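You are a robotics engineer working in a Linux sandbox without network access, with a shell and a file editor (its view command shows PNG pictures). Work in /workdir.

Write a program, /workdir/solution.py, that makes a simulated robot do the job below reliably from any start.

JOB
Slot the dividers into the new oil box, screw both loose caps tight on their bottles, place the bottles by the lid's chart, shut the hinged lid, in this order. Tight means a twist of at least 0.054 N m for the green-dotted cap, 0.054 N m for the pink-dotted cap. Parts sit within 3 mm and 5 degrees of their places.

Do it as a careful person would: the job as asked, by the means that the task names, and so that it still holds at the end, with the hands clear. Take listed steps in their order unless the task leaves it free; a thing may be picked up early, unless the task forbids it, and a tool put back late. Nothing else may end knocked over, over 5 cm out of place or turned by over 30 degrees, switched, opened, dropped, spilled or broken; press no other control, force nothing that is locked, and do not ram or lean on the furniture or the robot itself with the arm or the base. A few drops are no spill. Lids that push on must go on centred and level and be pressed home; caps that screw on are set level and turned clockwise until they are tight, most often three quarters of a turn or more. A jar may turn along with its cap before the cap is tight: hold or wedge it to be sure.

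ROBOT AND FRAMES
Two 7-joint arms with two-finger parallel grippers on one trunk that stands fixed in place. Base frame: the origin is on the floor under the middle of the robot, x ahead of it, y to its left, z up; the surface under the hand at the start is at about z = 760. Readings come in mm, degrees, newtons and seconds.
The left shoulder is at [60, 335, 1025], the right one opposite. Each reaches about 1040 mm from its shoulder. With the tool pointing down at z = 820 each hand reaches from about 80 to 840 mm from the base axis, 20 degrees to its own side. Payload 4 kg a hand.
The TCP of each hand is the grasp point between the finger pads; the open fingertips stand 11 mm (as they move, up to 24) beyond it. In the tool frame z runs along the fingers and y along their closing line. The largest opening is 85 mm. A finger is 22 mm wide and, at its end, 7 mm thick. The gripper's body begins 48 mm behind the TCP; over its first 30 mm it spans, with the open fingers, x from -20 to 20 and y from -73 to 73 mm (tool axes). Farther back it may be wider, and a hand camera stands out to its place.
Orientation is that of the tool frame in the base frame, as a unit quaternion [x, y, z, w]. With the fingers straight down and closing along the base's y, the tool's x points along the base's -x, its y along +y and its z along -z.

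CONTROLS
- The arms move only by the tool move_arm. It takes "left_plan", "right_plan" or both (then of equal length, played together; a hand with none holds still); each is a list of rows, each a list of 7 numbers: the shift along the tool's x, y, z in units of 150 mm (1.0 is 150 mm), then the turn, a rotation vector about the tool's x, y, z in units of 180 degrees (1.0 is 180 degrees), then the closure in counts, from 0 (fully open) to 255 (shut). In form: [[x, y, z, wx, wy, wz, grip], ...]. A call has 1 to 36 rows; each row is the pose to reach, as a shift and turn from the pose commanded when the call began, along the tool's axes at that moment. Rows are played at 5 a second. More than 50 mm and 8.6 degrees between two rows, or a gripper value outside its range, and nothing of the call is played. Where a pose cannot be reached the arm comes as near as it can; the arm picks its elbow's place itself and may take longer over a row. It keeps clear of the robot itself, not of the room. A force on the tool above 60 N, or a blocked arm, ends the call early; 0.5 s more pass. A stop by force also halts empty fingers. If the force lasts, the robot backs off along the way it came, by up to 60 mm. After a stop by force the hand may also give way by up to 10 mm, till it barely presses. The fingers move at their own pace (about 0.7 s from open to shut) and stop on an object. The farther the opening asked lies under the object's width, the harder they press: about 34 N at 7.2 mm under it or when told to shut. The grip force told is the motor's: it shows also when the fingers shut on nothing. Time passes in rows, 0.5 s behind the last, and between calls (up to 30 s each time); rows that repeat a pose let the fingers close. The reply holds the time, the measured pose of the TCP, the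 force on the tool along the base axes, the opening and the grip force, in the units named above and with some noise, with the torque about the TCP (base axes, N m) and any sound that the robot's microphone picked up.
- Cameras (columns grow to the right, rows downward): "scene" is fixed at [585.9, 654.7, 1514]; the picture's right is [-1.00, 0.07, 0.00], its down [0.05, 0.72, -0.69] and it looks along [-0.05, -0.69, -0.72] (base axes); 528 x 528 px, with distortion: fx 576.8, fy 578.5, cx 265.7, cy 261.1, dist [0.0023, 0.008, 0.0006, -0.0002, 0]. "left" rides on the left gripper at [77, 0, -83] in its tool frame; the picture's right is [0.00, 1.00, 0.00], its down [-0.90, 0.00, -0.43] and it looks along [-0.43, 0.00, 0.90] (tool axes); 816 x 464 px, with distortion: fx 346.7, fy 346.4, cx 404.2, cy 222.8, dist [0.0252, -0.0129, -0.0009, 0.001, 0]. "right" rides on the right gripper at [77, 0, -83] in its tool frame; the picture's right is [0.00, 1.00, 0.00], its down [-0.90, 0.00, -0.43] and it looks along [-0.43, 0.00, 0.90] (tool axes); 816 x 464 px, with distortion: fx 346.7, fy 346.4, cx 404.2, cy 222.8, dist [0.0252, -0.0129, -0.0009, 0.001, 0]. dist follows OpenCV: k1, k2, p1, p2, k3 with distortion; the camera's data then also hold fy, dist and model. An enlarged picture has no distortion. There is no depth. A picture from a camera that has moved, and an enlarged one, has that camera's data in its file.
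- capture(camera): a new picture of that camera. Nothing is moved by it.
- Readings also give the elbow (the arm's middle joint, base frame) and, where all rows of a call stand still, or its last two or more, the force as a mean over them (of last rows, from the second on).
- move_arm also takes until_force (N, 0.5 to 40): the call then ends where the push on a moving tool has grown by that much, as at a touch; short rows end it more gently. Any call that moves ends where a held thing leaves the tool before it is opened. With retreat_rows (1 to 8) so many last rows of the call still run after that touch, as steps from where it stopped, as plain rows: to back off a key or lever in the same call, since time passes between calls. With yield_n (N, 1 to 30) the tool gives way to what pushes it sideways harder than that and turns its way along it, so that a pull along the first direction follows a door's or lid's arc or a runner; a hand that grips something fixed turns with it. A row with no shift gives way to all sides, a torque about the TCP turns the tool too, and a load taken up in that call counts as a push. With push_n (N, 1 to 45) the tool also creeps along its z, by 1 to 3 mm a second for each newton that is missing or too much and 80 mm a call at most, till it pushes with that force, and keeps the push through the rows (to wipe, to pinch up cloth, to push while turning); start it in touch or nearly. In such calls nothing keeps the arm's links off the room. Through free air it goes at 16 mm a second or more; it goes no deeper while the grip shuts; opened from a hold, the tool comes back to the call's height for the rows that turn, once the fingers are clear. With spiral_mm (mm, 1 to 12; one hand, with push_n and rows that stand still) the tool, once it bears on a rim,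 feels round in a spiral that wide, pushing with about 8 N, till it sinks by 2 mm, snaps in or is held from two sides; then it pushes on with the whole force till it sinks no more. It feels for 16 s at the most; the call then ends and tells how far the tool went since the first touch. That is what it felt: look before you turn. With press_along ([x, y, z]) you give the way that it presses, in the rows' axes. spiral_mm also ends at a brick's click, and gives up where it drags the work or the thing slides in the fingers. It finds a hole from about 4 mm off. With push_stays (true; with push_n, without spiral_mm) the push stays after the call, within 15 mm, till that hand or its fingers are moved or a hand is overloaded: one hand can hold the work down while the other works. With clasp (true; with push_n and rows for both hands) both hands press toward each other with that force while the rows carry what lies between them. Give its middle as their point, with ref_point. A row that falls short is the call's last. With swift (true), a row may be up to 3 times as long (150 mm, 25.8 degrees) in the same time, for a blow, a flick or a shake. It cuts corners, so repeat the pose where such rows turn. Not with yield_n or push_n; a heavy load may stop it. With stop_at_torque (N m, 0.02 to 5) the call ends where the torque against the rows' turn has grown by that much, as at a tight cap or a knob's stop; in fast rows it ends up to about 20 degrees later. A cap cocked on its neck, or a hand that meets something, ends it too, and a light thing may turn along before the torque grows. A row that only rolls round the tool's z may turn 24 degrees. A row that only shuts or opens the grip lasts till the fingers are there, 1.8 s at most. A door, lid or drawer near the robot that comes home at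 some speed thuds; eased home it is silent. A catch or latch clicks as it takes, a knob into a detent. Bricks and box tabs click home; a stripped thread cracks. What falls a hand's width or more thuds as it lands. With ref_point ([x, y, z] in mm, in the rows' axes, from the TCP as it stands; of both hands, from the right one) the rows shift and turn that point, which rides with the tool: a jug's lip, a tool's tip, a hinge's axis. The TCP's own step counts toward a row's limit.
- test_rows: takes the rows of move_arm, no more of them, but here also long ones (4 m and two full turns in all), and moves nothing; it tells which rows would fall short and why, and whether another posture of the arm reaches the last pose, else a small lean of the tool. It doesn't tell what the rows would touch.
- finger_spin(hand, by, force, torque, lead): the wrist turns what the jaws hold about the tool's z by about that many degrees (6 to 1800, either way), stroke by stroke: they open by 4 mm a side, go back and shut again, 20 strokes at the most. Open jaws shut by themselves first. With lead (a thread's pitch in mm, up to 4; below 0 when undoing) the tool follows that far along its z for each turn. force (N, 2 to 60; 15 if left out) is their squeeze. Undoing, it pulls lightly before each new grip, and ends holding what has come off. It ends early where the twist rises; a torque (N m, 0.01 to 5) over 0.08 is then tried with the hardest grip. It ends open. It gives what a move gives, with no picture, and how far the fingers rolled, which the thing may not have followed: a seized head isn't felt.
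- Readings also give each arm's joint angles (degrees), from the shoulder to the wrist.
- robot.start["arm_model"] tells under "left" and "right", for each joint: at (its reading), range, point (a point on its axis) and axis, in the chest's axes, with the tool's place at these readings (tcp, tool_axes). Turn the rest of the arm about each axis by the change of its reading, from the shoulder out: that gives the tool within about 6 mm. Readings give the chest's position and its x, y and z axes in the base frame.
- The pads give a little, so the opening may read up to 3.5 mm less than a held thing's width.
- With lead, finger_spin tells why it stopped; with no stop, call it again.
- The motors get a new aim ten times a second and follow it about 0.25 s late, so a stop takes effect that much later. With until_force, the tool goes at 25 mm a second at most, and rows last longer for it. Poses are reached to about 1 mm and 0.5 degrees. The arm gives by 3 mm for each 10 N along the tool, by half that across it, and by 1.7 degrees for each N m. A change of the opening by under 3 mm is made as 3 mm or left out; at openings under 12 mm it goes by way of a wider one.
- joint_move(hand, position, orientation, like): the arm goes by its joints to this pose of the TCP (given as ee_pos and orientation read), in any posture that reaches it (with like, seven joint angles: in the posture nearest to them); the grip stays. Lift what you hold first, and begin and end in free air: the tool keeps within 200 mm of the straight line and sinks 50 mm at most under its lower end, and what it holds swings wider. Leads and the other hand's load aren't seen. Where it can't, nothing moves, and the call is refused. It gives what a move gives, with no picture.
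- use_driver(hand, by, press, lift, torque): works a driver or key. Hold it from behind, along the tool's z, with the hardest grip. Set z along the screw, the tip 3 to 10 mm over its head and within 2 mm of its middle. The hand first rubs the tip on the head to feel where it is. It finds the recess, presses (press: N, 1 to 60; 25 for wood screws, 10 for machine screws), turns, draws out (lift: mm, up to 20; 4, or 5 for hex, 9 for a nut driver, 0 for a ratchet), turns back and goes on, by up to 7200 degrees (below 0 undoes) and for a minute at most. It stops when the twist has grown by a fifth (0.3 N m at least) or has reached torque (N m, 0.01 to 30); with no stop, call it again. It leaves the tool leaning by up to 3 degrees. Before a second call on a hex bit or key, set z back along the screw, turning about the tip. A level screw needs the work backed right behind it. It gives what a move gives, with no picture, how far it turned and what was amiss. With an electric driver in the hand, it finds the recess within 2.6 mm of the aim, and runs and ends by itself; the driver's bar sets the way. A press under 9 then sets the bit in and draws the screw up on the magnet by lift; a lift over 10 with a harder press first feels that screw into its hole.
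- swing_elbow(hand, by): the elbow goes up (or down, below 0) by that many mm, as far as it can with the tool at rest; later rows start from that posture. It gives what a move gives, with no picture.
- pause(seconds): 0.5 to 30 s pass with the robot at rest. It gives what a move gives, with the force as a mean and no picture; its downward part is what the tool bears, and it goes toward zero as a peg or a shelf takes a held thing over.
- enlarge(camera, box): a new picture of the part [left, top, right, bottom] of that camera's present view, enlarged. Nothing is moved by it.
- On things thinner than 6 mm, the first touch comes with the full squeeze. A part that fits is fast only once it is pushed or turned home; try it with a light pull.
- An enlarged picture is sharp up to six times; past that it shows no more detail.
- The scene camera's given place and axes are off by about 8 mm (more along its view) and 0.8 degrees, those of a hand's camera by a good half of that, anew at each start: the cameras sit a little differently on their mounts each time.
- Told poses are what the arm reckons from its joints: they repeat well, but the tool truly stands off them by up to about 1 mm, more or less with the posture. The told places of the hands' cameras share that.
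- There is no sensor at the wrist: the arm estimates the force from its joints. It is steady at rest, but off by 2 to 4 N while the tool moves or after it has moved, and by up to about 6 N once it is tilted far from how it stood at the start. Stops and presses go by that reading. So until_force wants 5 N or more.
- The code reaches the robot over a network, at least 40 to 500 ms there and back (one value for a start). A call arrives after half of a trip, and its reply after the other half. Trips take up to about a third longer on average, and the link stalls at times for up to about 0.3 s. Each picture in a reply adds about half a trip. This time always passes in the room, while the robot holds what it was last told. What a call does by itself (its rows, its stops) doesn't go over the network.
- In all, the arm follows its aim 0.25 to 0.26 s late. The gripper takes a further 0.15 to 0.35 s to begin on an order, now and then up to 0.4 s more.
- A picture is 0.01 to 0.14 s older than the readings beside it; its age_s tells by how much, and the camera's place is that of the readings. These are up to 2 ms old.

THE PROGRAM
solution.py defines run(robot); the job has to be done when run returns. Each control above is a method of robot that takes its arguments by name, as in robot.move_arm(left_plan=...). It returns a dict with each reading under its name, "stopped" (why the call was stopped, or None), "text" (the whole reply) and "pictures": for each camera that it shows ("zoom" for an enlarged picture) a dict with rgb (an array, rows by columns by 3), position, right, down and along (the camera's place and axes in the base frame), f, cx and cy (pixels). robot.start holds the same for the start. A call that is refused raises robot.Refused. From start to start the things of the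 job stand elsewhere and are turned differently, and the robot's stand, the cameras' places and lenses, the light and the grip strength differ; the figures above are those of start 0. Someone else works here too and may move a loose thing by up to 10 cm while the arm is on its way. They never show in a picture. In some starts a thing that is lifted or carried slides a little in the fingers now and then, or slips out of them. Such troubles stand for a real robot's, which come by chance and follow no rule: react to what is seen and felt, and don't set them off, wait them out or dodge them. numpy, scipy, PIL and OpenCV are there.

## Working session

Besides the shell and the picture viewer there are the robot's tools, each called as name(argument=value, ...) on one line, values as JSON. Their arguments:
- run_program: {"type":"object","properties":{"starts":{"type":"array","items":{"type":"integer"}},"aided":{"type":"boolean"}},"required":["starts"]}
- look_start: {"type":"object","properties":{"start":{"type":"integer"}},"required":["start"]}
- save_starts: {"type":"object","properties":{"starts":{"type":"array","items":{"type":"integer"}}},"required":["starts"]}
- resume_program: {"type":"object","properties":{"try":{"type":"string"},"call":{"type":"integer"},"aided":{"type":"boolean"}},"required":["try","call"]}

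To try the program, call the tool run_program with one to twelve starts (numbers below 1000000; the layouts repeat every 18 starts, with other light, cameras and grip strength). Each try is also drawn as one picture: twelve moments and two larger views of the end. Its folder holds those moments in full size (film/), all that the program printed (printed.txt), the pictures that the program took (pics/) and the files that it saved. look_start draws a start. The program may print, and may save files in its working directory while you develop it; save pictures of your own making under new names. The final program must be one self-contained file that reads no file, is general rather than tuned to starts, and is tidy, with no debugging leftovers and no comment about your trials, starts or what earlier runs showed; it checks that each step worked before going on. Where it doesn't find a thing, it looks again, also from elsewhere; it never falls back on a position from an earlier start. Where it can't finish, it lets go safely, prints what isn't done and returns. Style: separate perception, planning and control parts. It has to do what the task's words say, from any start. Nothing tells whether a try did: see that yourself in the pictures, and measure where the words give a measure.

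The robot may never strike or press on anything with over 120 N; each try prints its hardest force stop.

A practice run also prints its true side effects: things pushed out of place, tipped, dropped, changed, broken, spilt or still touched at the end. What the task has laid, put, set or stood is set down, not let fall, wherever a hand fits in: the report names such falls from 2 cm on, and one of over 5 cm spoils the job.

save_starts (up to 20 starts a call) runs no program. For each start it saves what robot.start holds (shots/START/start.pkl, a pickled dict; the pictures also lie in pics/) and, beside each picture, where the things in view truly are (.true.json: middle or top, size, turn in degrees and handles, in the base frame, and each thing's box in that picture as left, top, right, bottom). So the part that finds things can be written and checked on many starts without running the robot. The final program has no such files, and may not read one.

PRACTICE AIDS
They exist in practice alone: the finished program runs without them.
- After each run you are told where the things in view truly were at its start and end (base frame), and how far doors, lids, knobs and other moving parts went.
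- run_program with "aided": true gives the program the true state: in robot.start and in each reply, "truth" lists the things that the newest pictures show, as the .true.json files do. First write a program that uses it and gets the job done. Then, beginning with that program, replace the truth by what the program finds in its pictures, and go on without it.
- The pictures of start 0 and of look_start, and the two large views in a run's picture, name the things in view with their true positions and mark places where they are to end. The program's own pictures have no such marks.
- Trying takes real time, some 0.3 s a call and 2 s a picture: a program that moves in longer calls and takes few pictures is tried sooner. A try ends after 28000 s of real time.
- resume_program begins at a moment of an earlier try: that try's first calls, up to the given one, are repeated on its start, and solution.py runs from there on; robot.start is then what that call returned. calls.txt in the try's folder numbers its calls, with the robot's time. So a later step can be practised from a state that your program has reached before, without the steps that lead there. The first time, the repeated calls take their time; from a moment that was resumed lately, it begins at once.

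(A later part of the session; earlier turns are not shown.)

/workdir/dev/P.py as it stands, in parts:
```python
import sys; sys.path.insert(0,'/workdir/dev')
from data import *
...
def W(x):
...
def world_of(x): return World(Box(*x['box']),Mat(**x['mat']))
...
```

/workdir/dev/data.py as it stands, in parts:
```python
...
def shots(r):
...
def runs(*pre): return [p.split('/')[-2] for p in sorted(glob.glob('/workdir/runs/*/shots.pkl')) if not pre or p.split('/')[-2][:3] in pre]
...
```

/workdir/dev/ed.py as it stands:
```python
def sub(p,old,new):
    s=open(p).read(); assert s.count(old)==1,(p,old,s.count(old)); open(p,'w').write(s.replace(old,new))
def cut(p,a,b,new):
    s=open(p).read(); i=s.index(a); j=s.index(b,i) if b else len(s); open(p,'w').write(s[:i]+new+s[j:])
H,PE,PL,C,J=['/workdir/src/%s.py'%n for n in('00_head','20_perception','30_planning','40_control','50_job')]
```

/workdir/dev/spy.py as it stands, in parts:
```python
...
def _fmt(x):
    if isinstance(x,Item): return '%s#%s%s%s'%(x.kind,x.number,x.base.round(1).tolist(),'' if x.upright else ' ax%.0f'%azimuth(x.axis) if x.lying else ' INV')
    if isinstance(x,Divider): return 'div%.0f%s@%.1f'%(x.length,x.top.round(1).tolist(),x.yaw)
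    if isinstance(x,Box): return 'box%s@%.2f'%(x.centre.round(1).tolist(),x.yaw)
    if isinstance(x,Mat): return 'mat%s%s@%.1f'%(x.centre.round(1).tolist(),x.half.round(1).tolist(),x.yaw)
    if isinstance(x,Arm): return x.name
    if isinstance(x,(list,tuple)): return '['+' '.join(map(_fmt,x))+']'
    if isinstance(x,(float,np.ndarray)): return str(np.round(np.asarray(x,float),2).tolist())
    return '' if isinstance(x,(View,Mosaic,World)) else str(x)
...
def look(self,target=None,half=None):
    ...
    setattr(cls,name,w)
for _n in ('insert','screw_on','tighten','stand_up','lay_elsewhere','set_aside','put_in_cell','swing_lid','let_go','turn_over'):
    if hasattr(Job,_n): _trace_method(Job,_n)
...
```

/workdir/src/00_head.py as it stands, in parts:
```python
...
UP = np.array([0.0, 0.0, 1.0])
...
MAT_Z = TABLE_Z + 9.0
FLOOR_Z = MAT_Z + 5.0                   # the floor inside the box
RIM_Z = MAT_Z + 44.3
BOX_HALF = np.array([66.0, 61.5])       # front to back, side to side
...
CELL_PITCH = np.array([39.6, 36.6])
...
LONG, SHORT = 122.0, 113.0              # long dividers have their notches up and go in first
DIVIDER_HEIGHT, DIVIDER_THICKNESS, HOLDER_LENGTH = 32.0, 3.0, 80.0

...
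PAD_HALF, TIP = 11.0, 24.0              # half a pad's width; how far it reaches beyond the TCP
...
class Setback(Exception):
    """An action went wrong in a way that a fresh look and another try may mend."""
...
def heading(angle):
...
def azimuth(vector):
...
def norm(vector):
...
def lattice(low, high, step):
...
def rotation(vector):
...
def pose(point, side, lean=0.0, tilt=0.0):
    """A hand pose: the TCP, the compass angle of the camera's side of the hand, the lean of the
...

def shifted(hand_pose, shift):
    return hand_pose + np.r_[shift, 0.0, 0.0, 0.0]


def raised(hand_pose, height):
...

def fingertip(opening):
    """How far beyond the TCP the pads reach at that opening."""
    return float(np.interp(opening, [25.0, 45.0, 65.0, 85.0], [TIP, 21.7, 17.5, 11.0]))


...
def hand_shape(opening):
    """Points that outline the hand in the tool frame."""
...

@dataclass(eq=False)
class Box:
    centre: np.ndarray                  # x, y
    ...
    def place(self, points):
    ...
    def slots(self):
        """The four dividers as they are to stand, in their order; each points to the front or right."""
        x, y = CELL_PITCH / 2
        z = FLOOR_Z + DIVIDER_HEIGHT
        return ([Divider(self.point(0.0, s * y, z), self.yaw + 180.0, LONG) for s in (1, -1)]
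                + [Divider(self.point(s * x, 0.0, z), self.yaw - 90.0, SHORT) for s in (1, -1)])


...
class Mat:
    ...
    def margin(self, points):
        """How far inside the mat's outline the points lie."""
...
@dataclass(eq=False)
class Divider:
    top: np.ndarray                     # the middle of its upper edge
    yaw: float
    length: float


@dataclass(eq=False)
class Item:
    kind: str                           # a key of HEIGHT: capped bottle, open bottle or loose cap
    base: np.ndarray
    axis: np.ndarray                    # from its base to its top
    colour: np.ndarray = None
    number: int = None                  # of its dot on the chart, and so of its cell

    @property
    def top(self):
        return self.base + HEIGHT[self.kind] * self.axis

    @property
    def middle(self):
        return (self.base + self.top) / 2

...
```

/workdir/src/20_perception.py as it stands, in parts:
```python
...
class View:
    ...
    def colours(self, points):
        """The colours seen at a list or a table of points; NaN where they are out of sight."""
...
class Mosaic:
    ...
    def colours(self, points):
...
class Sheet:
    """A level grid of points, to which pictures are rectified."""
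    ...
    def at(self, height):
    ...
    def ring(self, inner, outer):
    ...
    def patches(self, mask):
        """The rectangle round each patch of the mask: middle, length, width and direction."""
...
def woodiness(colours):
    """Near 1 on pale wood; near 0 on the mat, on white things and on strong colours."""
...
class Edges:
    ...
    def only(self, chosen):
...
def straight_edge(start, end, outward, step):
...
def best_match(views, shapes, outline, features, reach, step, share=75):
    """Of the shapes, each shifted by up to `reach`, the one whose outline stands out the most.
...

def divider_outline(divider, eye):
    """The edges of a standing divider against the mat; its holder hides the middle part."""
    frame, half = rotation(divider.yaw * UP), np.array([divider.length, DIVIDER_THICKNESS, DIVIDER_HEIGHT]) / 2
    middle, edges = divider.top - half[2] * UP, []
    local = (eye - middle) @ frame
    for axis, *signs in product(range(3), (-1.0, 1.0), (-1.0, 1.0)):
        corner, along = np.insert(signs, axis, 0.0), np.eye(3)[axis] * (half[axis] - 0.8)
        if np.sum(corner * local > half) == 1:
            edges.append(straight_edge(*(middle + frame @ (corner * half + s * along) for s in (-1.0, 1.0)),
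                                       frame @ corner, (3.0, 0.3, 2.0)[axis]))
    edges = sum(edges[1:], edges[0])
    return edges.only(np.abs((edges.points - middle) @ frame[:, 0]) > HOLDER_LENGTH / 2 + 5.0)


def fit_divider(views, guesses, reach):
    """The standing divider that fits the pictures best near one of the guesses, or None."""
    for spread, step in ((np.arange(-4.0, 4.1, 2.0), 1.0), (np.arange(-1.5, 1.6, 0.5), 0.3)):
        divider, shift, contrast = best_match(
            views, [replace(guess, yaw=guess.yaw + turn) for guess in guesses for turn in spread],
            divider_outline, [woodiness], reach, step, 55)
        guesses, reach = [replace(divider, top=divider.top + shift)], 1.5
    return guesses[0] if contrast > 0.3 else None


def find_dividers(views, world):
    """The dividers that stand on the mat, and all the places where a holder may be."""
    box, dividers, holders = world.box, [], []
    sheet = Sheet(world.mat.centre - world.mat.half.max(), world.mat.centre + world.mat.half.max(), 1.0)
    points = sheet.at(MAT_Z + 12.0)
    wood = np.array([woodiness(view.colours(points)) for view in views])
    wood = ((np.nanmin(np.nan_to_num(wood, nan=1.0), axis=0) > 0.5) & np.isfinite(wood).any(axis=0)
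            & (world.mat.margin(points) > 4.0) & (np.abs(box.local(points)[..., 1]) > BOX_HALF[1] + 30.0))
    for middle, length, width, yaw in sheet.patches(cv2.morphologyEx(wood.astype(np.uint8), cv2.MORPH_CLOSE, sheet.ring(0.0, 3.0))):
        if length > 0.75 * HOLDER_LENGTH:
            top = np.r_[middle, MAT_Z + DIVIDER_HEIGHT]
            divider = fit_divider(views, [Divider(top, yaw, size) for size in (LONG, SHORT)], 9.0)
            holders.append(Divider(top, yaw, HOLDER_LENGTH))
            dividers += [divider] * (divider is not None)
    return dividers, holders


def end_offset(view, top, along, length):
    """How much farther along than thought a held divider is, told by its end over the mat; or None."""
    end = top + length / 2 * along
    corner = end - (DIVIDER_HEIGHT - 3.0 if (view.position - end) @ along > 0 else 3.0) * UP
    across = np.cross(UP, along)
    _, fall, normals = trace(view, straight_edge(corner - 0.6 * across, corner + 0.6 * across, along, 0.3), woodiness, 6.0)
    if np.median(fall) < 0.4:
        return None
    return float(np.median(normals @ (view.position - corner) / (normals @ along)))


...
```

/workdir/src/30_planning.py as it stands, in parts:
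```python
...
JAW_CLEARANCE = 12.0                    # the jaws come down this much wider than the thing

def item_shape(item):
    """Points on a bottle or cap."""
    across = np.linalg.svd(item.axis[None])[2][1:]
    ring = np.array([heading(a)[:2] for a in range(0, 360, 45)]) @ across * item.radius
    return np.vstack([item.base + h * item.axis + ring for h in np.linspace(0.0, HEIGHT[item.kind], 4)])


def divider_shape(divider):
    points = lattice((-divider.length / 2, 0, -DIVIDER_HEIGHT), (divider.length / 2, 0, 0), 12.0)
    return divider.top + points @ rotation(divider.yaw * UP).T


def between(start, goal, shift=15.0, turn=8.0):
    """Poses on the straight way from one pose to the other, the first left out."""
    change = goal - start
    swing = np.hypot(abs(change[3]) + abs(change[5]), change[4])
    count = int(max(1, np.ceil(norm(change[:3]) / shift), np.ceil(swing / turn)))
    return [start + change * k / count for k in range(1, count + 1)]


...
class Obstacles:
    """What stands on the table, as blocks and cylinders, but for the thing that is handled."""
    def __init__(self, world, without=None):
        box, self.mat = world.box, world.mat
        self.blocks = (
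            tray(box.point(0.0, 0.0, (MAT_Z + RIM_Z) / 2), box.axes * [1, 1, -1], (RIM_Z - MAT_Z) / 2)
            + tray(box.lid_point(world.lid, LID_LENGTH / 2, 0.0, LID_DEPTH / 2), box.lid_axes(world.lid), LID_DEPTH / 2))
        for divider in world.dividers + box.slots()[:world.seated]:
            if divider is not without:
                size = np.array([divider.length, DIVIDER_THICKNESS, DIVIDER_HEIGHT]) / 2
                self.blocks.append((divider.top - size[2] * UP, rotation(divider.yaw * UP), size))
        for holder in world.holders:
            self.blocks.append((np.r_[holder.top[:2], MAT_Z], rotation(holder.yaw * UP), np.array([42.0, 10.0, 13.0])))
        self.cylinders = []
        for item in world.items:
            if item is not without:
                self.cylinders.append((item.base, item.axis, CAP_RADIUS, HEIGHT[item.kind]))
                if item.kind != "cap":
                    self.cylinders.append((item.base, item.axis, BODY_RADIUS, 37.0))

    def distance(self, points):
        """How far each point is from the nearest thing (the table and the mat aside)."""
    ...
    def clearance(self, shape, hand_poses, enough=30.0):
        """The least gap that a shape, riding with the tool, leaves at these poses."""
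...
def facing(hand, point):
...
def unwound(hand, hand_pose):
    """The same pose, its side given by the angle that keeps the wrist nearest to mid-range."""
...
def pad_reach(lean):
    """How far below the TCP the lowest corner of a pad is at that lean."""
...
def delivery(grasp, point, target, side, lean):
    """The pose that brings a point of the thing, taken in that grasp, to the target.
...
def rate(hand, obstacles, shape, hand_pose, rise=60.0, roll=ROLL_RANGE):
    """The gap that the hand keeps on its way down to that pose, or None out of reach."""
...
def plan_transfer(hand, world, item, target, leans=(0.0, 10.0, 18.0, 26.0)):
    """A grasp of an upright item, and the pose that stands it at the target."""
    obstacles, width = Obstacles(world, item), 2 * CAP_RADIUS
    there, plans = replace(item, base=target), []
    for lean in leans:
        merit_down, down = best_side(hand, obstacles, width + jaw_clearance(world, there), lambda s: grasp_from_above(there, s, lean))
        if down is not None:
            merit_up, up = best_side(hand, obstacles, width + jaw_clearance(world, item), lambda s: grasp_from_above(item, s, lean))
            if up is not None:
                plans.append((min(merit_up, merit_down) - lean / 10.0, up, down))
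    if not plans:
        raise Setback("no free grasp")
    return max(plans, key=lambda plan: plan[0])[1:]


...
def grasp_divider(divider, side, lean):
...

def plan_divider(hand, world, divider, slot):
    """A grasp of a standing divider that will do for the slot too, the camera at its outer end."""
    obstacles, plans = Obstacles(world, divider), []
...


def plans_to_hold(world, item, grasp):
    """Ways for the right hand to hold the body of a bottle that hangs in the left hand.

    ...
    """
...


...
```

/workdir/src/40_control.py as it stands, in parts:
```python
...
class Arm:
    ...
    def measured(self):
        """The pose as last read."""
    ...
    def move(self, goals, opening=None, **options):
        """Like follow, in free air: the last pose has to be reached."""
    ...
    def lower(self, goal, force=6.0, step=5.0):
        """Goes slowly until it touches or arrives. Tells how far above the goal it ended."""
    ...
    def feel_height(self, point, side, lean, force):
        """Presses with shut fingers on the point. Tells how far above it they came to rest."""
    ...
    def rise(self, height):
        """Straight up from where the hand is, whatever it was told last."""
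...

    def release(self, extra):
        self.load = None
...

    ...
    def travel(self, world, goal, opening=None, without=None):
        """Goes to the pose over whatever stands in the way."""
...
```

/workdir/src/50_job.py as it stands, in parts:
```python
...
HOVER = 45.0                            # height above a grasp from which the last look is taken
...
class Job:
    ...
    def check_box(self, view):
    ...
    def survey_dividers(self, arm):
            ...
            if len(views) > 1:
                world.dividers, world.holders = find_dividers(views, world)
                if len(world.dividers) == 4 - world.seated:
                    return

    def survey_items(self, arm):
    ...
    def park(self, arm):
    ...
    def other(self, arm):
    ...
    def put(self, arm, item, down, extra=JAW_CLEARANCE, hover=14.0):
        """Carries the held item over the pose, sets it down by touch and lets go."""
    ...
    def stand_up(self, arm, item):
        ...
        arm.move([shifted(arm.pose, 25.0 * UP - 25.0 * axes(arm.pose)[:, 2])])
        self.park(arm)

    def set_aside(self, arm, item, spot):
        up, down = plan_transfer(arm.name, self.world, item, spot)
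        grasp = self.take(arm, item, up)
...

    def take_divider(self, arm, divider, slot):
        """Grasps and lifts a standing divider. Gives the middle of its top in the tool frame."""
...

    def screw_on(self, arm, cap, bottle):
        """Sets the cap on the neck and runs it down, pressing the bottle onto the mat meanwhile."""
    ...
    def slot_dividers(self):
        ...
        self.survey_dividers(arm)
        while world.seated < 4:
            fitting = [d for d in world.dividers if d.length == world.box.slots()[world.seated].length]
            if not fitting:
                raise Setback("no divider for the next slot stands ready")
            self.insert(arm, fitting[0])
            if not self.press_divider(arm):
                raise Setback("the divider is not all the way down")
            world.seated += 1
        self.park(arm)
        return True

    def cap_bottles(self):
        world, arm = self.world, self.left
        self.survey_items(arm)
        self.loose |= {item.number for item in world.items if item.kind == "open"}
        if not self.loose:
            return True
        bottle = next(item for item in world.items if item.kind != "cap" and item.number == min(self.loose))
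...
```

View /workdir/tmp/a.png

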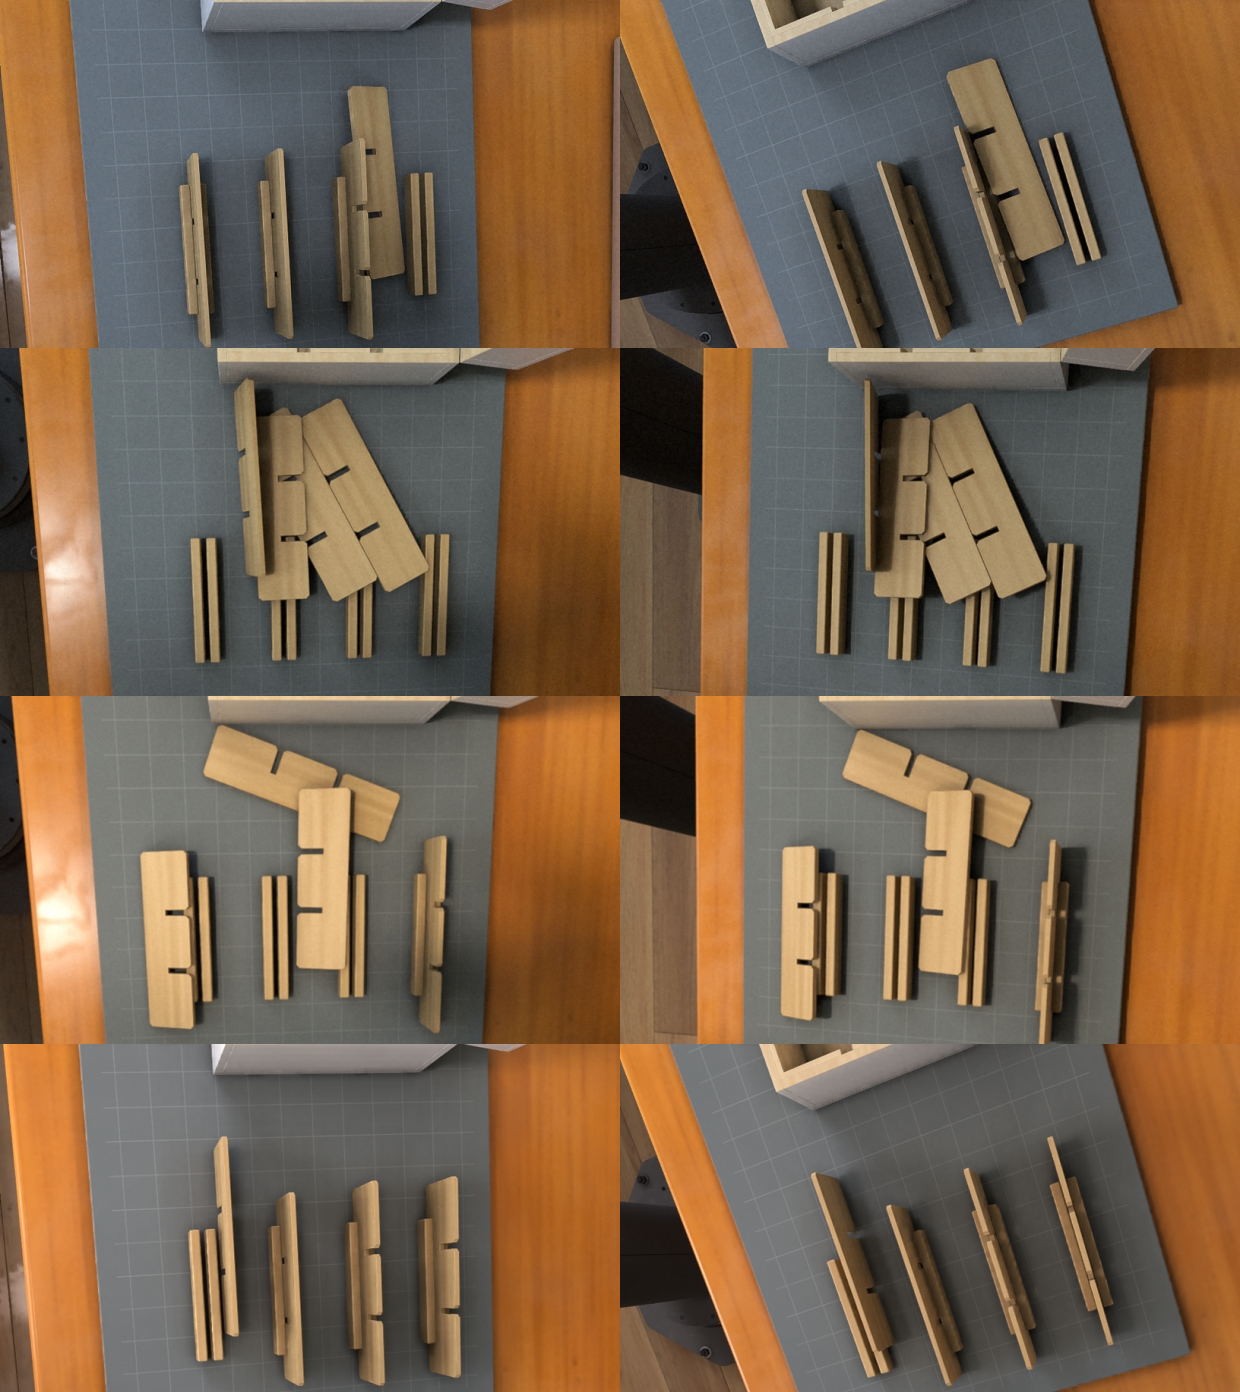

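```bash
cd /workdir/dev; cat > /tmp/e1.py <<'E'
import sys; sys.path.insert(0,'/workdir/dev')
from ed import *
cut(H,"class Divider:","@dataclass(eq=False)\nclass Item",'''class Divider:
    middle: np.ndarray
    yaw: float
    length: float
    roll: float = 0.0                   # about its length; a quarter turn when it lies flat

    @property
    def axes(self):
        """Along it, through it, and toward the edge that belongs on top."""
        return rotation(self.yaw * UP) @ rotation([self.roll, 0.0, 0.0])

    @property
    def half(self):
        return np.array([self.length, DIVIDER_THICKNESS, DIVIDER_HEIGHT]) / 2

    @property
    def top(self):
        return self.middle + self.half[2] * self.axes[:, 2]


''')
sub(H,"z = FLOOR_Z + DIVIDER_HEIGHT\n","z = FLOOR_Z + DIVIDER_HEIGHT / 2\n")
sub(H,"DIVIDER_HEIGHT, DIVIDER_THICKNESS, HOLDER_LENGTH = 32.0, 3.0, 80.0","DIVIDER_HEIGHT, DIVIDER_THICKNESS = 32.0, 3.0\nHOLDER_HALF = np.array([40.0, 8.0, 10.0])")
cut(PE,"def divider_outline","def end_offset",'''def divider_outline(divider, eye):
    """The edges of a divider against the mat; of a standing one, its holder may hide the middle."""
    frame, half, edges = divider.axes, divider.half, []
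    local = (eye - divider.middle) @ frame
    for axis, *signs in product(range(3), (-1.0, 1.0), (-1.0, 1.0)):
        corner, along = np.insert(signs, axis, 0.0), np.eye(3)[axis] * (half[axis] - 0.8)
        if np.sum(corner * local > half) == 1:
            edges.append(straight_edge(*(divider.middle + frame @ (corner * half + s * along) for s in (-1.0, 1.0)),
                                       frame @ corner, (3.0, 1.0 if divider.roll else 0.3, 2.0)[axis]))
    edges = sum(edges[1:], edges[0])
    return edges if divider.roll else edges.only(np.abs((edges.points - divider.middle) @ frame[:, 0]) > HOLDER_HALF[0] + 5.0)


def fit_divider(views, guesses, reach, swing=4.0):
    """The divider that fits the pictures best near one of the guesses, or None."""
    for step in (1.0, 0.3):
        turns = np.arange(-swing, swing + 0.1, 2.0 * step)
        divider, shift, contrast = best_match(views, [replace(guess, yaw=guess.yaw + turn) for guess in guesses for turn in turns],
                                              divider_outline, [woodiness], reach, step, 55)
        guesses, reach, swing = [replace(divider, middle=divider.middle + shift)], 1.5, 1.2
    return guesses[0] if contrast > 0.3 else None


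def with_notches_read(views, divider):
    """The lying divider, rolled the way that its notches tell."""
    pitch = CELL_PITCH[int(divider.length == SHORT)]
    lines = np.array([[[end * pitch / 2 + slack, 0.0, depth] for depth in range(4, 14)] for end in (-1, 1) for slack in range(-3, 4)])
    darkest = [np.nansum([view.colours(divider.middle + lines * [1, 1, side] @ divider.axes.T)[..., 0].mean(axis=1).reshape(2, -1).min(axis=1)
                          for view in views]) for side in (1.0, -1.0)]
    return divider if (darkest[0] < darkest[1]) == (divider.length == LONG) else replace(divider, roll=-divider.roll)


def find_dividers(views, world):
    """The dividers outside the box: broad patches of wood where one lies, narrow ones where it stands."""
    sheet = Sheet(world.mat.centre - world.mat.half.max() - 60.0, world.mat.centre + world.mat.half.max() + 60.0, 1.0)
    points, dividers = sheet.at(MAT_Z + 8.0), []
    local = world.box.local(points)
    wood = np.array([woodiness(view.colours(points)) for view in views])
    wood = ((np.nanmin(np.nan_to_num(wood, nan=1.0), axis=0) > 0.5) & np.isfinite(wood).any(axis=0) & (world.mat.margin(points) > 3.0)
            & ((np.abs(local[..., 1]) > BOX_HALF[1] + 10.0) | (local[..., 0] < -BOX_HALF[0] - 10.0)))
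    wood = cv2.morphologyEx(wood.astype(np.uint8), cv2.MORPH_CLOSE, sheet.ring(0.0, 3.0))
    for middle, length, width, yaw in sheet.patches(cv2.morphologyEx(wood, cv2.MORPH_OPEN, sheet.ring(0.0, 12.0))):
        guesses = [Divider(np.r_[middle, MAT_Z + height], yaw, size, 90.0) for size in (LONG, SHORT) for height in (1.5, 8.0)]
        divider = fit_divider(views, guesses, 14.0, 10.0) if length > SHORT / 2 else None
        if divider is not None:
            dividers.append(with_notches_read(views, divider))
            wood[np.all(np.abs((points - divider.middle) @ divider.axes) < divider.half + [3.0, 20.0, 2.0], axis=-1)] = 0
    for middle, length, width, yaw in sheet.patches(wood):
        if length > SHORT / 2:
            guesses = [Divider(np.r_[middle, MAT_Z + DIVIDER_HEIGHT / 2], yaw, size) for size in (LONG, SHORT)]
            dividers += [fit_divider(views, guesses, *((9.0, 4.0) if width < 22.0 and length < LONG + 5.0 else (22.0, 14.0)))]
    return [divider for divider in dividers if divider is not None]


''')
cut(PL,"def divider_shape","def between",'''def divider_shape(divider):
    return divider.middle + lattice(-divider.half * [1, 0, 1], divider.half * [1, 0, 1], 12.0) @ divider.axes.T


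''')
cut(PL,"        for divider in world.dividers + box","        self.cylinders = []",'''        self.blocks += [(divider.middle, divider.axes, divider.half)
                        for divider in world.dividers + box.slots()[:world.seated] if divider is not without]
        self.blocks += [(np.r_[holder.middle[:2], MAT_Z], holder.axes, HOLDER_HALF) for holder in world.holders]
''')
cut(PL,"def plan_divider","def plans_to_hold",'''def leans_for_slot(world, slot):
    """The leans at which the right hand can bring a divider into the slot, each with its merit."""
    obstacles, shape = Obstacles(world), hand_shape(12.0)
    gaps = {lean: rate("right", obstacles, shape, unwound("right", grasp_divider(slot, slot.yaw, lean)), roll=166.0)
            for lean in (0.0, 10.0, -10.0, 20.0, -20.0, 28.0, -28.0)}
    return {lean: gap - abs(lean) / 4.0 for lean, gap in gaps.items() if gap is not None and gap > -1.0}


def plan_divider(world, divider, slot):
    """A grasp of a standing divider that will do for the slot too, the camera at its outer end."""
    obstacles, shape, plans = Obstacles(world, divider), hand_shape(24.0), []
    for (lean, merit), flip in product(leans_for_slot(world, slot).items(), (0.0, 180.0)):
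        up, down = (unwound("right", grasp_divider(*where, lean)) for where in ((divider, divider.yaw + flip), (slot, slot.yaw)))
        gap = rate("right", obstacles, shape, up)
        if gap is not None and gap > -1.0:
            plans.append((min(merit, gap - abs(lean) / 4.0) - abs(up[3] - down[3]) / 90.0, up))
    return best_of(plans, "no free grasp of the divider")


def pinch_at(divider, along, flip, lean):
    """The jaws round the long edges of a lying divider, their tips on the mat."""
    side = divider.yaw + flip
    point = np.r_[divider.middle[:2], MAT_Z + pad_reach(lean)] + along * heading(divider.yaw)
    return unwound("right", pose(point - TIP * np.sin(np.radians(lean)) * heading(side), side, lean))


def plan_pinch(world, divider, reach):
    """The pinch with the most room, up to that far from the divider's middle."""
    obstacles, shape, plans = Obstacles(world, divider), hand_shape(DIVIDER_HEIGHT + JAW_CLEARANCE), []
    for along, flip in product(np.linspace(-reach, reach, 21), (0.0, 180.0)):
        pinch = pinch_at(divider, along, flip, 0.0)
        gap = rate("right", obstacles, shape, pinch)
        if gap is not None and gap > -3.0:
            plans.append((min(gap, 6.0) - abs(along) / 30.0 - abs(pinch[3] - facing("right", pinch)) / 180.0, pinch))
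    return best_of(plans, "no room to pinch the divider")


def plan_to_lay_flat(world, divider):
    """A pinch of a divider that lies on or near something, and the pose that lays it on the bare mat."""
    obstacles, plans = Obstacles(world, divider), []
    pinch, shape = plan_pinch(world, divider, divider.length / 2 - 3.0), hand_shape(DIVIDER_HEIGHT + JAW_CLEARANCE)
    for spot, side in product(lattice((-110.0, -130.0, MAT_Z), (40.0, -90.0, MAT_Z), 15.0), (0.0, 90.0, 180.0, -90.0)):
        laid = replace(divider, middle=world.box.place(spot) + divider.half[1] * UP, yaw=world.box.yaw + side)
        down = unwound("right", delivery(pinch, np.r_[divider.middle[:2], laid.middle[2]], laid.middle, laid.yaw, 0.0))
        gaps = [rate("right", obstacles, shape, p) or 0.0 for p in (down, pinch_at(laid, 0.0, 0.0, 0.0))]
        room = min(*gaps, obstacles.distance(divider_shape(laid)).min(), world.mat.margin(divider_shape(laid)).min())
        if room > 6.0:
            plans.append((min(room, 12.0) - norm(down[:3] - pinch[:3]) / 100.0 - abs(down[3] - pinch[3]) / 90.0, down))
    return pinch, best_of(plans, "no free place for the divider")


def plan_handover(world, divider, pinch):
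    """Where the right hand offers a pinched divider, slanting up to the left; the left hand's pose
    at that end; and the roll with which it then brings the right edge to the top."""
    middle = world.box.point(-60.0, -95.0, MAT_Z + 95.0)
    offer = delivery(pinch, divider.middle, middle, -90.0, -30.0)
    way = np.sign((axes(offer) @ axes(pinch).T @ divider.axes[:, 2])[0])
    end = middle - (divider.length / 2 - 20.0 + TIP) * axes(offer)[:, 0]
    return offer, pose(end, 90.0 * (way - 1.0), 0.0, -60.0 * way), 90.0 * way


''')
sub(PL,"def item_shape(item):",'''def best_of(plans, complaint):
    """Of pairs of a merit and a plan, the best plan."""
    if not plans:
        raise Setback(complaint)
    return max(plans, key=lambda plan: plan[0])[1]


def item_shape(item):''')
sub(PL,"""lean / 10.0, up, down))
    if not plans:
        raise Setback("no free grasp")
    return max(plans, key=lambda plan: plan[0])[1:]""","""lean / 10.0, (up, down)))
    return best_of(plans, "no free grasp")""")
sub(H,"def shifted(",'''def backed(hand_pose, distance):
    return shifted(hand_pose, -distance * axes(hand_pose)[:, 2])


def shifted(''')
sub(H,"def fingertip(",'''def from_tool(hand_pose, points):
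    return hand_pose[:3] + points @ axes(hand_pose).T


def fingertip(''')
sub(J,"""                world.dividers, world.holders = find_dividers(views, world)
                if len(world.dividers) == 4 - world.seated:
                    return
""","""                world.dividers = find_dividers(views, world)
                if len(world.dividers) == 4 - world.seated:
                    world.holders = world.holders or list(world.dividers)
                    return
""")
cut(J,"    def take_divider(","    def screw_on(",'''    def take_divider(self, divider, slot):
        """Grasps and lifts a standing divider."""
        arm, up = self.right, plan_divider(self.world, divider, slot)
        arm.travel(self.world, raised(up, HOVER), 24.0)
        if fit_divider([arm.look()], [divider], 4.0) is None:
            raise Setback("the divider is not where it was")
        arm.move([raised(up, 18.0)])
        if arm.lower(up) > 2.0:
            raise Setback("the fingers came down on something")
        arm.grasp(divider_shape(divider), DIVIDER_THICKNESS)
        arm.move([raised(arm.pose, 50.0)], shift=15.0)

    def pinch(self, divider, grasp):
        """Takes a lying divider by its long edges and lifts it."""
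        arm = self.right
        arm.travel(self.world, raised(grasp, HOVER), DIVIDER_HEIGHT + JAW_CLEARANCE)
        if fit_divider([arm.look()], [divider], 8.0) is None:
            raise Setback("the divider is not where it was")
        arm.move([raised(grasp, 16.0)])
        arm.lower(raised(grasp, -6.0), 5.0, 2.0)
        arm.grasp(divider_shape(divider), DIVIDER_HEIGHT - 1.0)
        arm.move([raised(arm.pose, 50.0)], shift=15.0)

    def lay_flat(self, divider):
        up, down = plan_to_lay_flat(self.world, divider)
        self.pinch(divider, up)
        self.put(self.right, divider, down)
        self.right.rise(40.0)

    def turn_on_edge(self, divider, slot):
        """The right hand picks up a flat divider and takes it anew from the left one, which rolls it."""
        world, left, right = self.world, self.left, self.right
        lean = best_of([(merit, lean) for lean, merit in leans_for_slot(world, slot).items() if lean <= 0.0], "the slot is out of reach")
        self.pinch(divider, plan_pinch(world, divider, 8.0))
        offer, hold, roll = plan_handover(world, divider, right.origin)
        right.travel(world, offer, without=divider)
        left.travel(world, backed(hold, 50.0), 24.0)
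        left.move([hold], shift=15.0)
        left.take_over(right, DIVIDER_THICKNESS)
        right.move([backed(right.pose, 50.0)], 24.0 + DIVIDER_HEIGHT)
        left.roll(roll, 10.0)
        top = top_edge(left.held()).mean(axis=0)
        grasp = delivery(grasp_divider(slot, slot.yaw, lean), slot.top, top, offer[3], offer[4] + lean)
        right.move([backed(grasp, 40.0)], 24.0)
        right.move([grasp], shift=10.0)
        right.take_over(left, DIVIDER_THICKNESS)
        right.origin = unwound(right.name, grasp_divider(world.holders[0], world.holders[0].yaw, lean))
        left.move([backed(left.pose, 50.0)])
        self.park(left)

    def insert(self, divider):
        """Takes the divider that the hand holds to the next slot, lines its end up with the groove and lowers it."""
        world, arm, depth = self.world, self.right, RIM_Z - FLOOR_Z
        ends = top_edge(arm.load)
        held, edge = ends.mean(axis=0) * [1, 0, 1], ends[1] - ends[0]
        lean = np.degrees(np.arctan(edge[2] / edge[0]))

        def seated(along, above):
            slot = world.box.slots()[world.seated]
            attitude = pose(slot.top + along * heading(slot.yaw) + above * UP, slot.yaw, lean)
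            return unwound(arm.name, shifted(attitude, -axes(attitude) @ held))

        for nudge in (0.0, -0.9, 0.9, -1.8, 1.8):
            arm.travel(world, seated(25.0, depth + 22.0), without=divider)
            self.check_box(arm.look())
            now = arm.measured()
            top, along = from_tool(now, held), heading(now[3])
            offset = end_offset(arm.look(top + divider.length / 2 * along - 20.0 * UP, 35.0), top, along, divider.length)
            held = held + (offset or 0.0) * along @ axes(now)
            arm.travel(world, seated(nudge, depth + 22.0), without=divider)
            arm.move([seated(nudge, depth + 9.0)])
            if arm.lower(seated(nudge, depth - 10.0), 5.0, 2.5) < 2.0:
                break
            arm.rise(22.0)
        else:
            raise Setback("the divider does not find its grooves")
        if arm.lower(seated(nudge, -1.5), 8.0) > 10.5:
            raise Setback("the divider did not go in")
        arm.release(9.0)
        arm.rise(28.0)
        world.dividers.remove(divider)

    def slot_is_filled(self):
        """Presses on the next slot. Tells whether a divider is home in it."""
        arm, slot = self.right, self.world.box.slots()[self.world.seated]
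        lean = best_of([(merit, lean) for lean, merit in leans_for_slot(self.world, slot).items()], "the slot is out of reach")
        above = unwound(arm.name, raised(grasp_divider(slot, slot.yaw, lean), 35.0))
        arm.travel(self.world, above, 0.0)
        for force in (10.0, 20.0):
            height = arm.feel_height(slot.top, *above[3:5], force)
            if height < 2.5:
                return height > -4.0
        raise Setback("the divider does not go all the way down")

''')
cut(J,"        while world.seated < 4:","        self.park(arm)\n        return True\n\n    def cap_bottles",'''        while world.seated < 4:
            slot = world.box.slots()[world.seated]
            if len(world.dividers) >= 4 - world.seated or not self.slot_is_filled():
                divider = best_of([(abs(d.roll), d) for d in world.dividers if d.length == slot.length],
                                  "no divider for the next slot is in sight")
                if not divider.roll:
                    self.take_divider(divider, slot)
                elif lies_clear(world, divider):
                    self.turn_on_edge(divider, slot)
                else:
                    self.lay_flat(divider)
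                    return False
                self.insert(divider)
                if not self.slot_is_filled():
                    raise Setback("the divider is not in its slot")
            world.seated += 1
''')
sub(PL,"def plan_to_lay_flat(",'''def lies_clear(world, divider):
    """Whether a lying divider is flat on the mat, with room for the jaws at its middle."""
    points = divider_shape(divider)
    return bool(divider.middle[2] < MAT_Z + 3.0 and Obstacles(world, divider).distance(points).min() > 3.0
                and Obstacles(world, divider).clearance(hand_shape(DIVIDER_HEIGHT + JAW_CLEARANCE), [pinch_at(divider, 0.0, 0.0, 0.0)]) > 2.0)


def plan_to_lay_flat(''')
sub(PL,"def between(",'''def top_edge(shape):
    """Of a divider's shape, the two ends of the edge that belongs on top."""
    return shape.reshape(-1, 4, 3)[[0, -1], -1]


def between(''')
sub(C,"    def release(self, extra):",'''    def held(self):
        """Where the points of the thing held are now."""
        return from_tool(self.measured(), self.load)

    def take_over(self, other, width):
        """Shuts on the thing that the other hand holds, which then lets go."""
        self.grasp(other.held(), width)
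        other.release(20.0)

    def release(self, extra):''')
sub('/workdir/dev/spy.py',"'div%.0f%s@%.1f'%(x.length,x.top.round(1).tolist(),x.yaw)","'div%.0f%s@%.1f r%.0f'%(x.length,x.middle.round(1).tolist(),x.yaw,x.roll)")
sub('/workdir/dev/spy.py',"'turn_over')","'turn_over','lay_flat','turn_on_edge')")
E
python /tmp/e1.py; cat > t_fd.py <<'E'
import sys
from P import *
for r in runs(*sys.argv[1:]):
    s=shots(r); xs=[x for x in s if x['tag']=='experiment']
    groups=[[x for x in s if x['tag']=='survey_dividers' and x['target'] is not None][:2]]+[xs[k:k+2] for k in range(0,len(xs),3)]
    for g in groups:
        if len(g)<2: continue
        t0=time.time(); ds=find_dividers([W(x) for x in g],world_of(g[0])); T=[t for t in g[-1]['truth'] if 'divider' in t['name']]; row=[]
        for t in T:
            d=min(ds,key=lambda d:norm(d.middle-t['centre']),default=None); stand=t['tilt'] in(0,180)
            if d is None or norm((d.middle-t['centre'])[:2])>12: row.append('MISS%d'%t['tilt']); continue
            e=(d.middle-t['centre']); ok=d.length==t['size'][0] and bool(d.roll)!=stand
            row.append('.' if ok and stand and norm(e)<2.2 else '%s[%d]%s y%.0f up%.0f'%('' if ok else 'BAD',t['tilt'],e.round(0),(d.yaw-t['yaw']+90)%180-90,azimuth(d.axes[:,2])))
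        print(r[-3:],len(ds),*row,'%.1fs'%(time.time()-t0))
E
python t_fd.py 022 021
```

```text
300 4 . . . . 2.2s
301 4 . . . . 0.5s
302 4 . . . . 0.5s
303 4 . . . . 0.6s
304 4 . . . . 0.6s
305 4 . . . . 3.6s
307 4 . . . . 0.7s
308 4 . . . . 0.6s
310 4 . . . . 0.8s
320 4 . . . . 0.6s
320 4 [69][-0. -1. -6.] y0 up-176 . . BAD[180][-0. -5.  0.] y0 up0 2.4s
320 4 [69][ 0. -2. -6.] y0 up-176 . . . 2.4s
320 2 MISS69 . MISS0 BAD[180][-0. -5.  0.] y0 up0 3.7s
320 4 BAD[69][-0.  6. -6.] y0 up4 . BAD[0][ 5. -5.  0.] y-5 up0 . 3.4s
321 4 . . . . 7.5s
321 2 MISS35 . MISS3 . 5.1s
321 1 MISS85 MISS180 MISS98 . 3.6s
321 1 MISS87 MISS87 MISS91 . 4.0s
321 0 MISS87 MISS87 MISS91 MISS165 4.2s
322 4 . . . . 0.6s
322 3 MISS30 . . . 5.6s
322 4 . . [90][ 1. -1.  0.] y-0 up70 . 4.7s
322 2 . MISS105 MISS90 . 5.2s
322 2 . MISS105 MISS90 [68][ 1.  0. -6.] y0 up180 9.6s
323 4 . . . . 1.0s
323 4 . . . . 0.7s
323 4 . . . BAD[180][-0. -6.  0.] y0 up0 0.6s
323 4 . . . . 0.7s
323 4 . . . . 4.1s
```

```bash
cd /workdir; for d in runs/022_start32[12]; do grep "^## \[" $d/printed.txt | head -2; done; cd dev; python - <<'E'
from P import *
ims=[]
for r in ('022_start321','022_start322'):
    s=[x for x in shots(r) if x['tag']=='experiment']; ims+=[x['pic']['rgb'][60:,150:700] for x in s[(0 if r[-1]=='1' else 0):3]]
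sheet(ims,3,400)
E
```

```text
## [('l', [567.0, -147.0, 788.0], -60.0, 35), ('s', [510.0, -215.0, 785.0], -90.0, 180), ('l', [559.0, -215.0, 785.0], -90.0, 3), ('s', [460.0, -215.0, 785.0], -90.0, 180)]
## [('l', [561.0, -151.0, 778.0], -62.0, 85), ('s', [510.0, -216.0, 785.0], -90.0, 180), ('l', [528.0, -156.0, 777.0], -62.0, 98), ('s', [460.0, -215.0, 785.0], -90.0, 180)]
## [('l', [603.0, -215.0, 791.0], -90.0, 30), ('s', [510.0, -215.0, 785.0], -90.0, 180), ('l', [560.0, -215.0, 785.0], -90.0, 0), ('s', [460.0, -215.0, 785.0], -90.0, 180)]
## [('l', [610.0, -215.0, 785.0], -90.0, 0), ('s', [510.0, -215.0, 785.0], -90.0, 180), ('l', [529.0, -119.0, 770.0], -20.0, 90), ('s', [460.0, -215.0, 785.0], -90.0, 180)]
```

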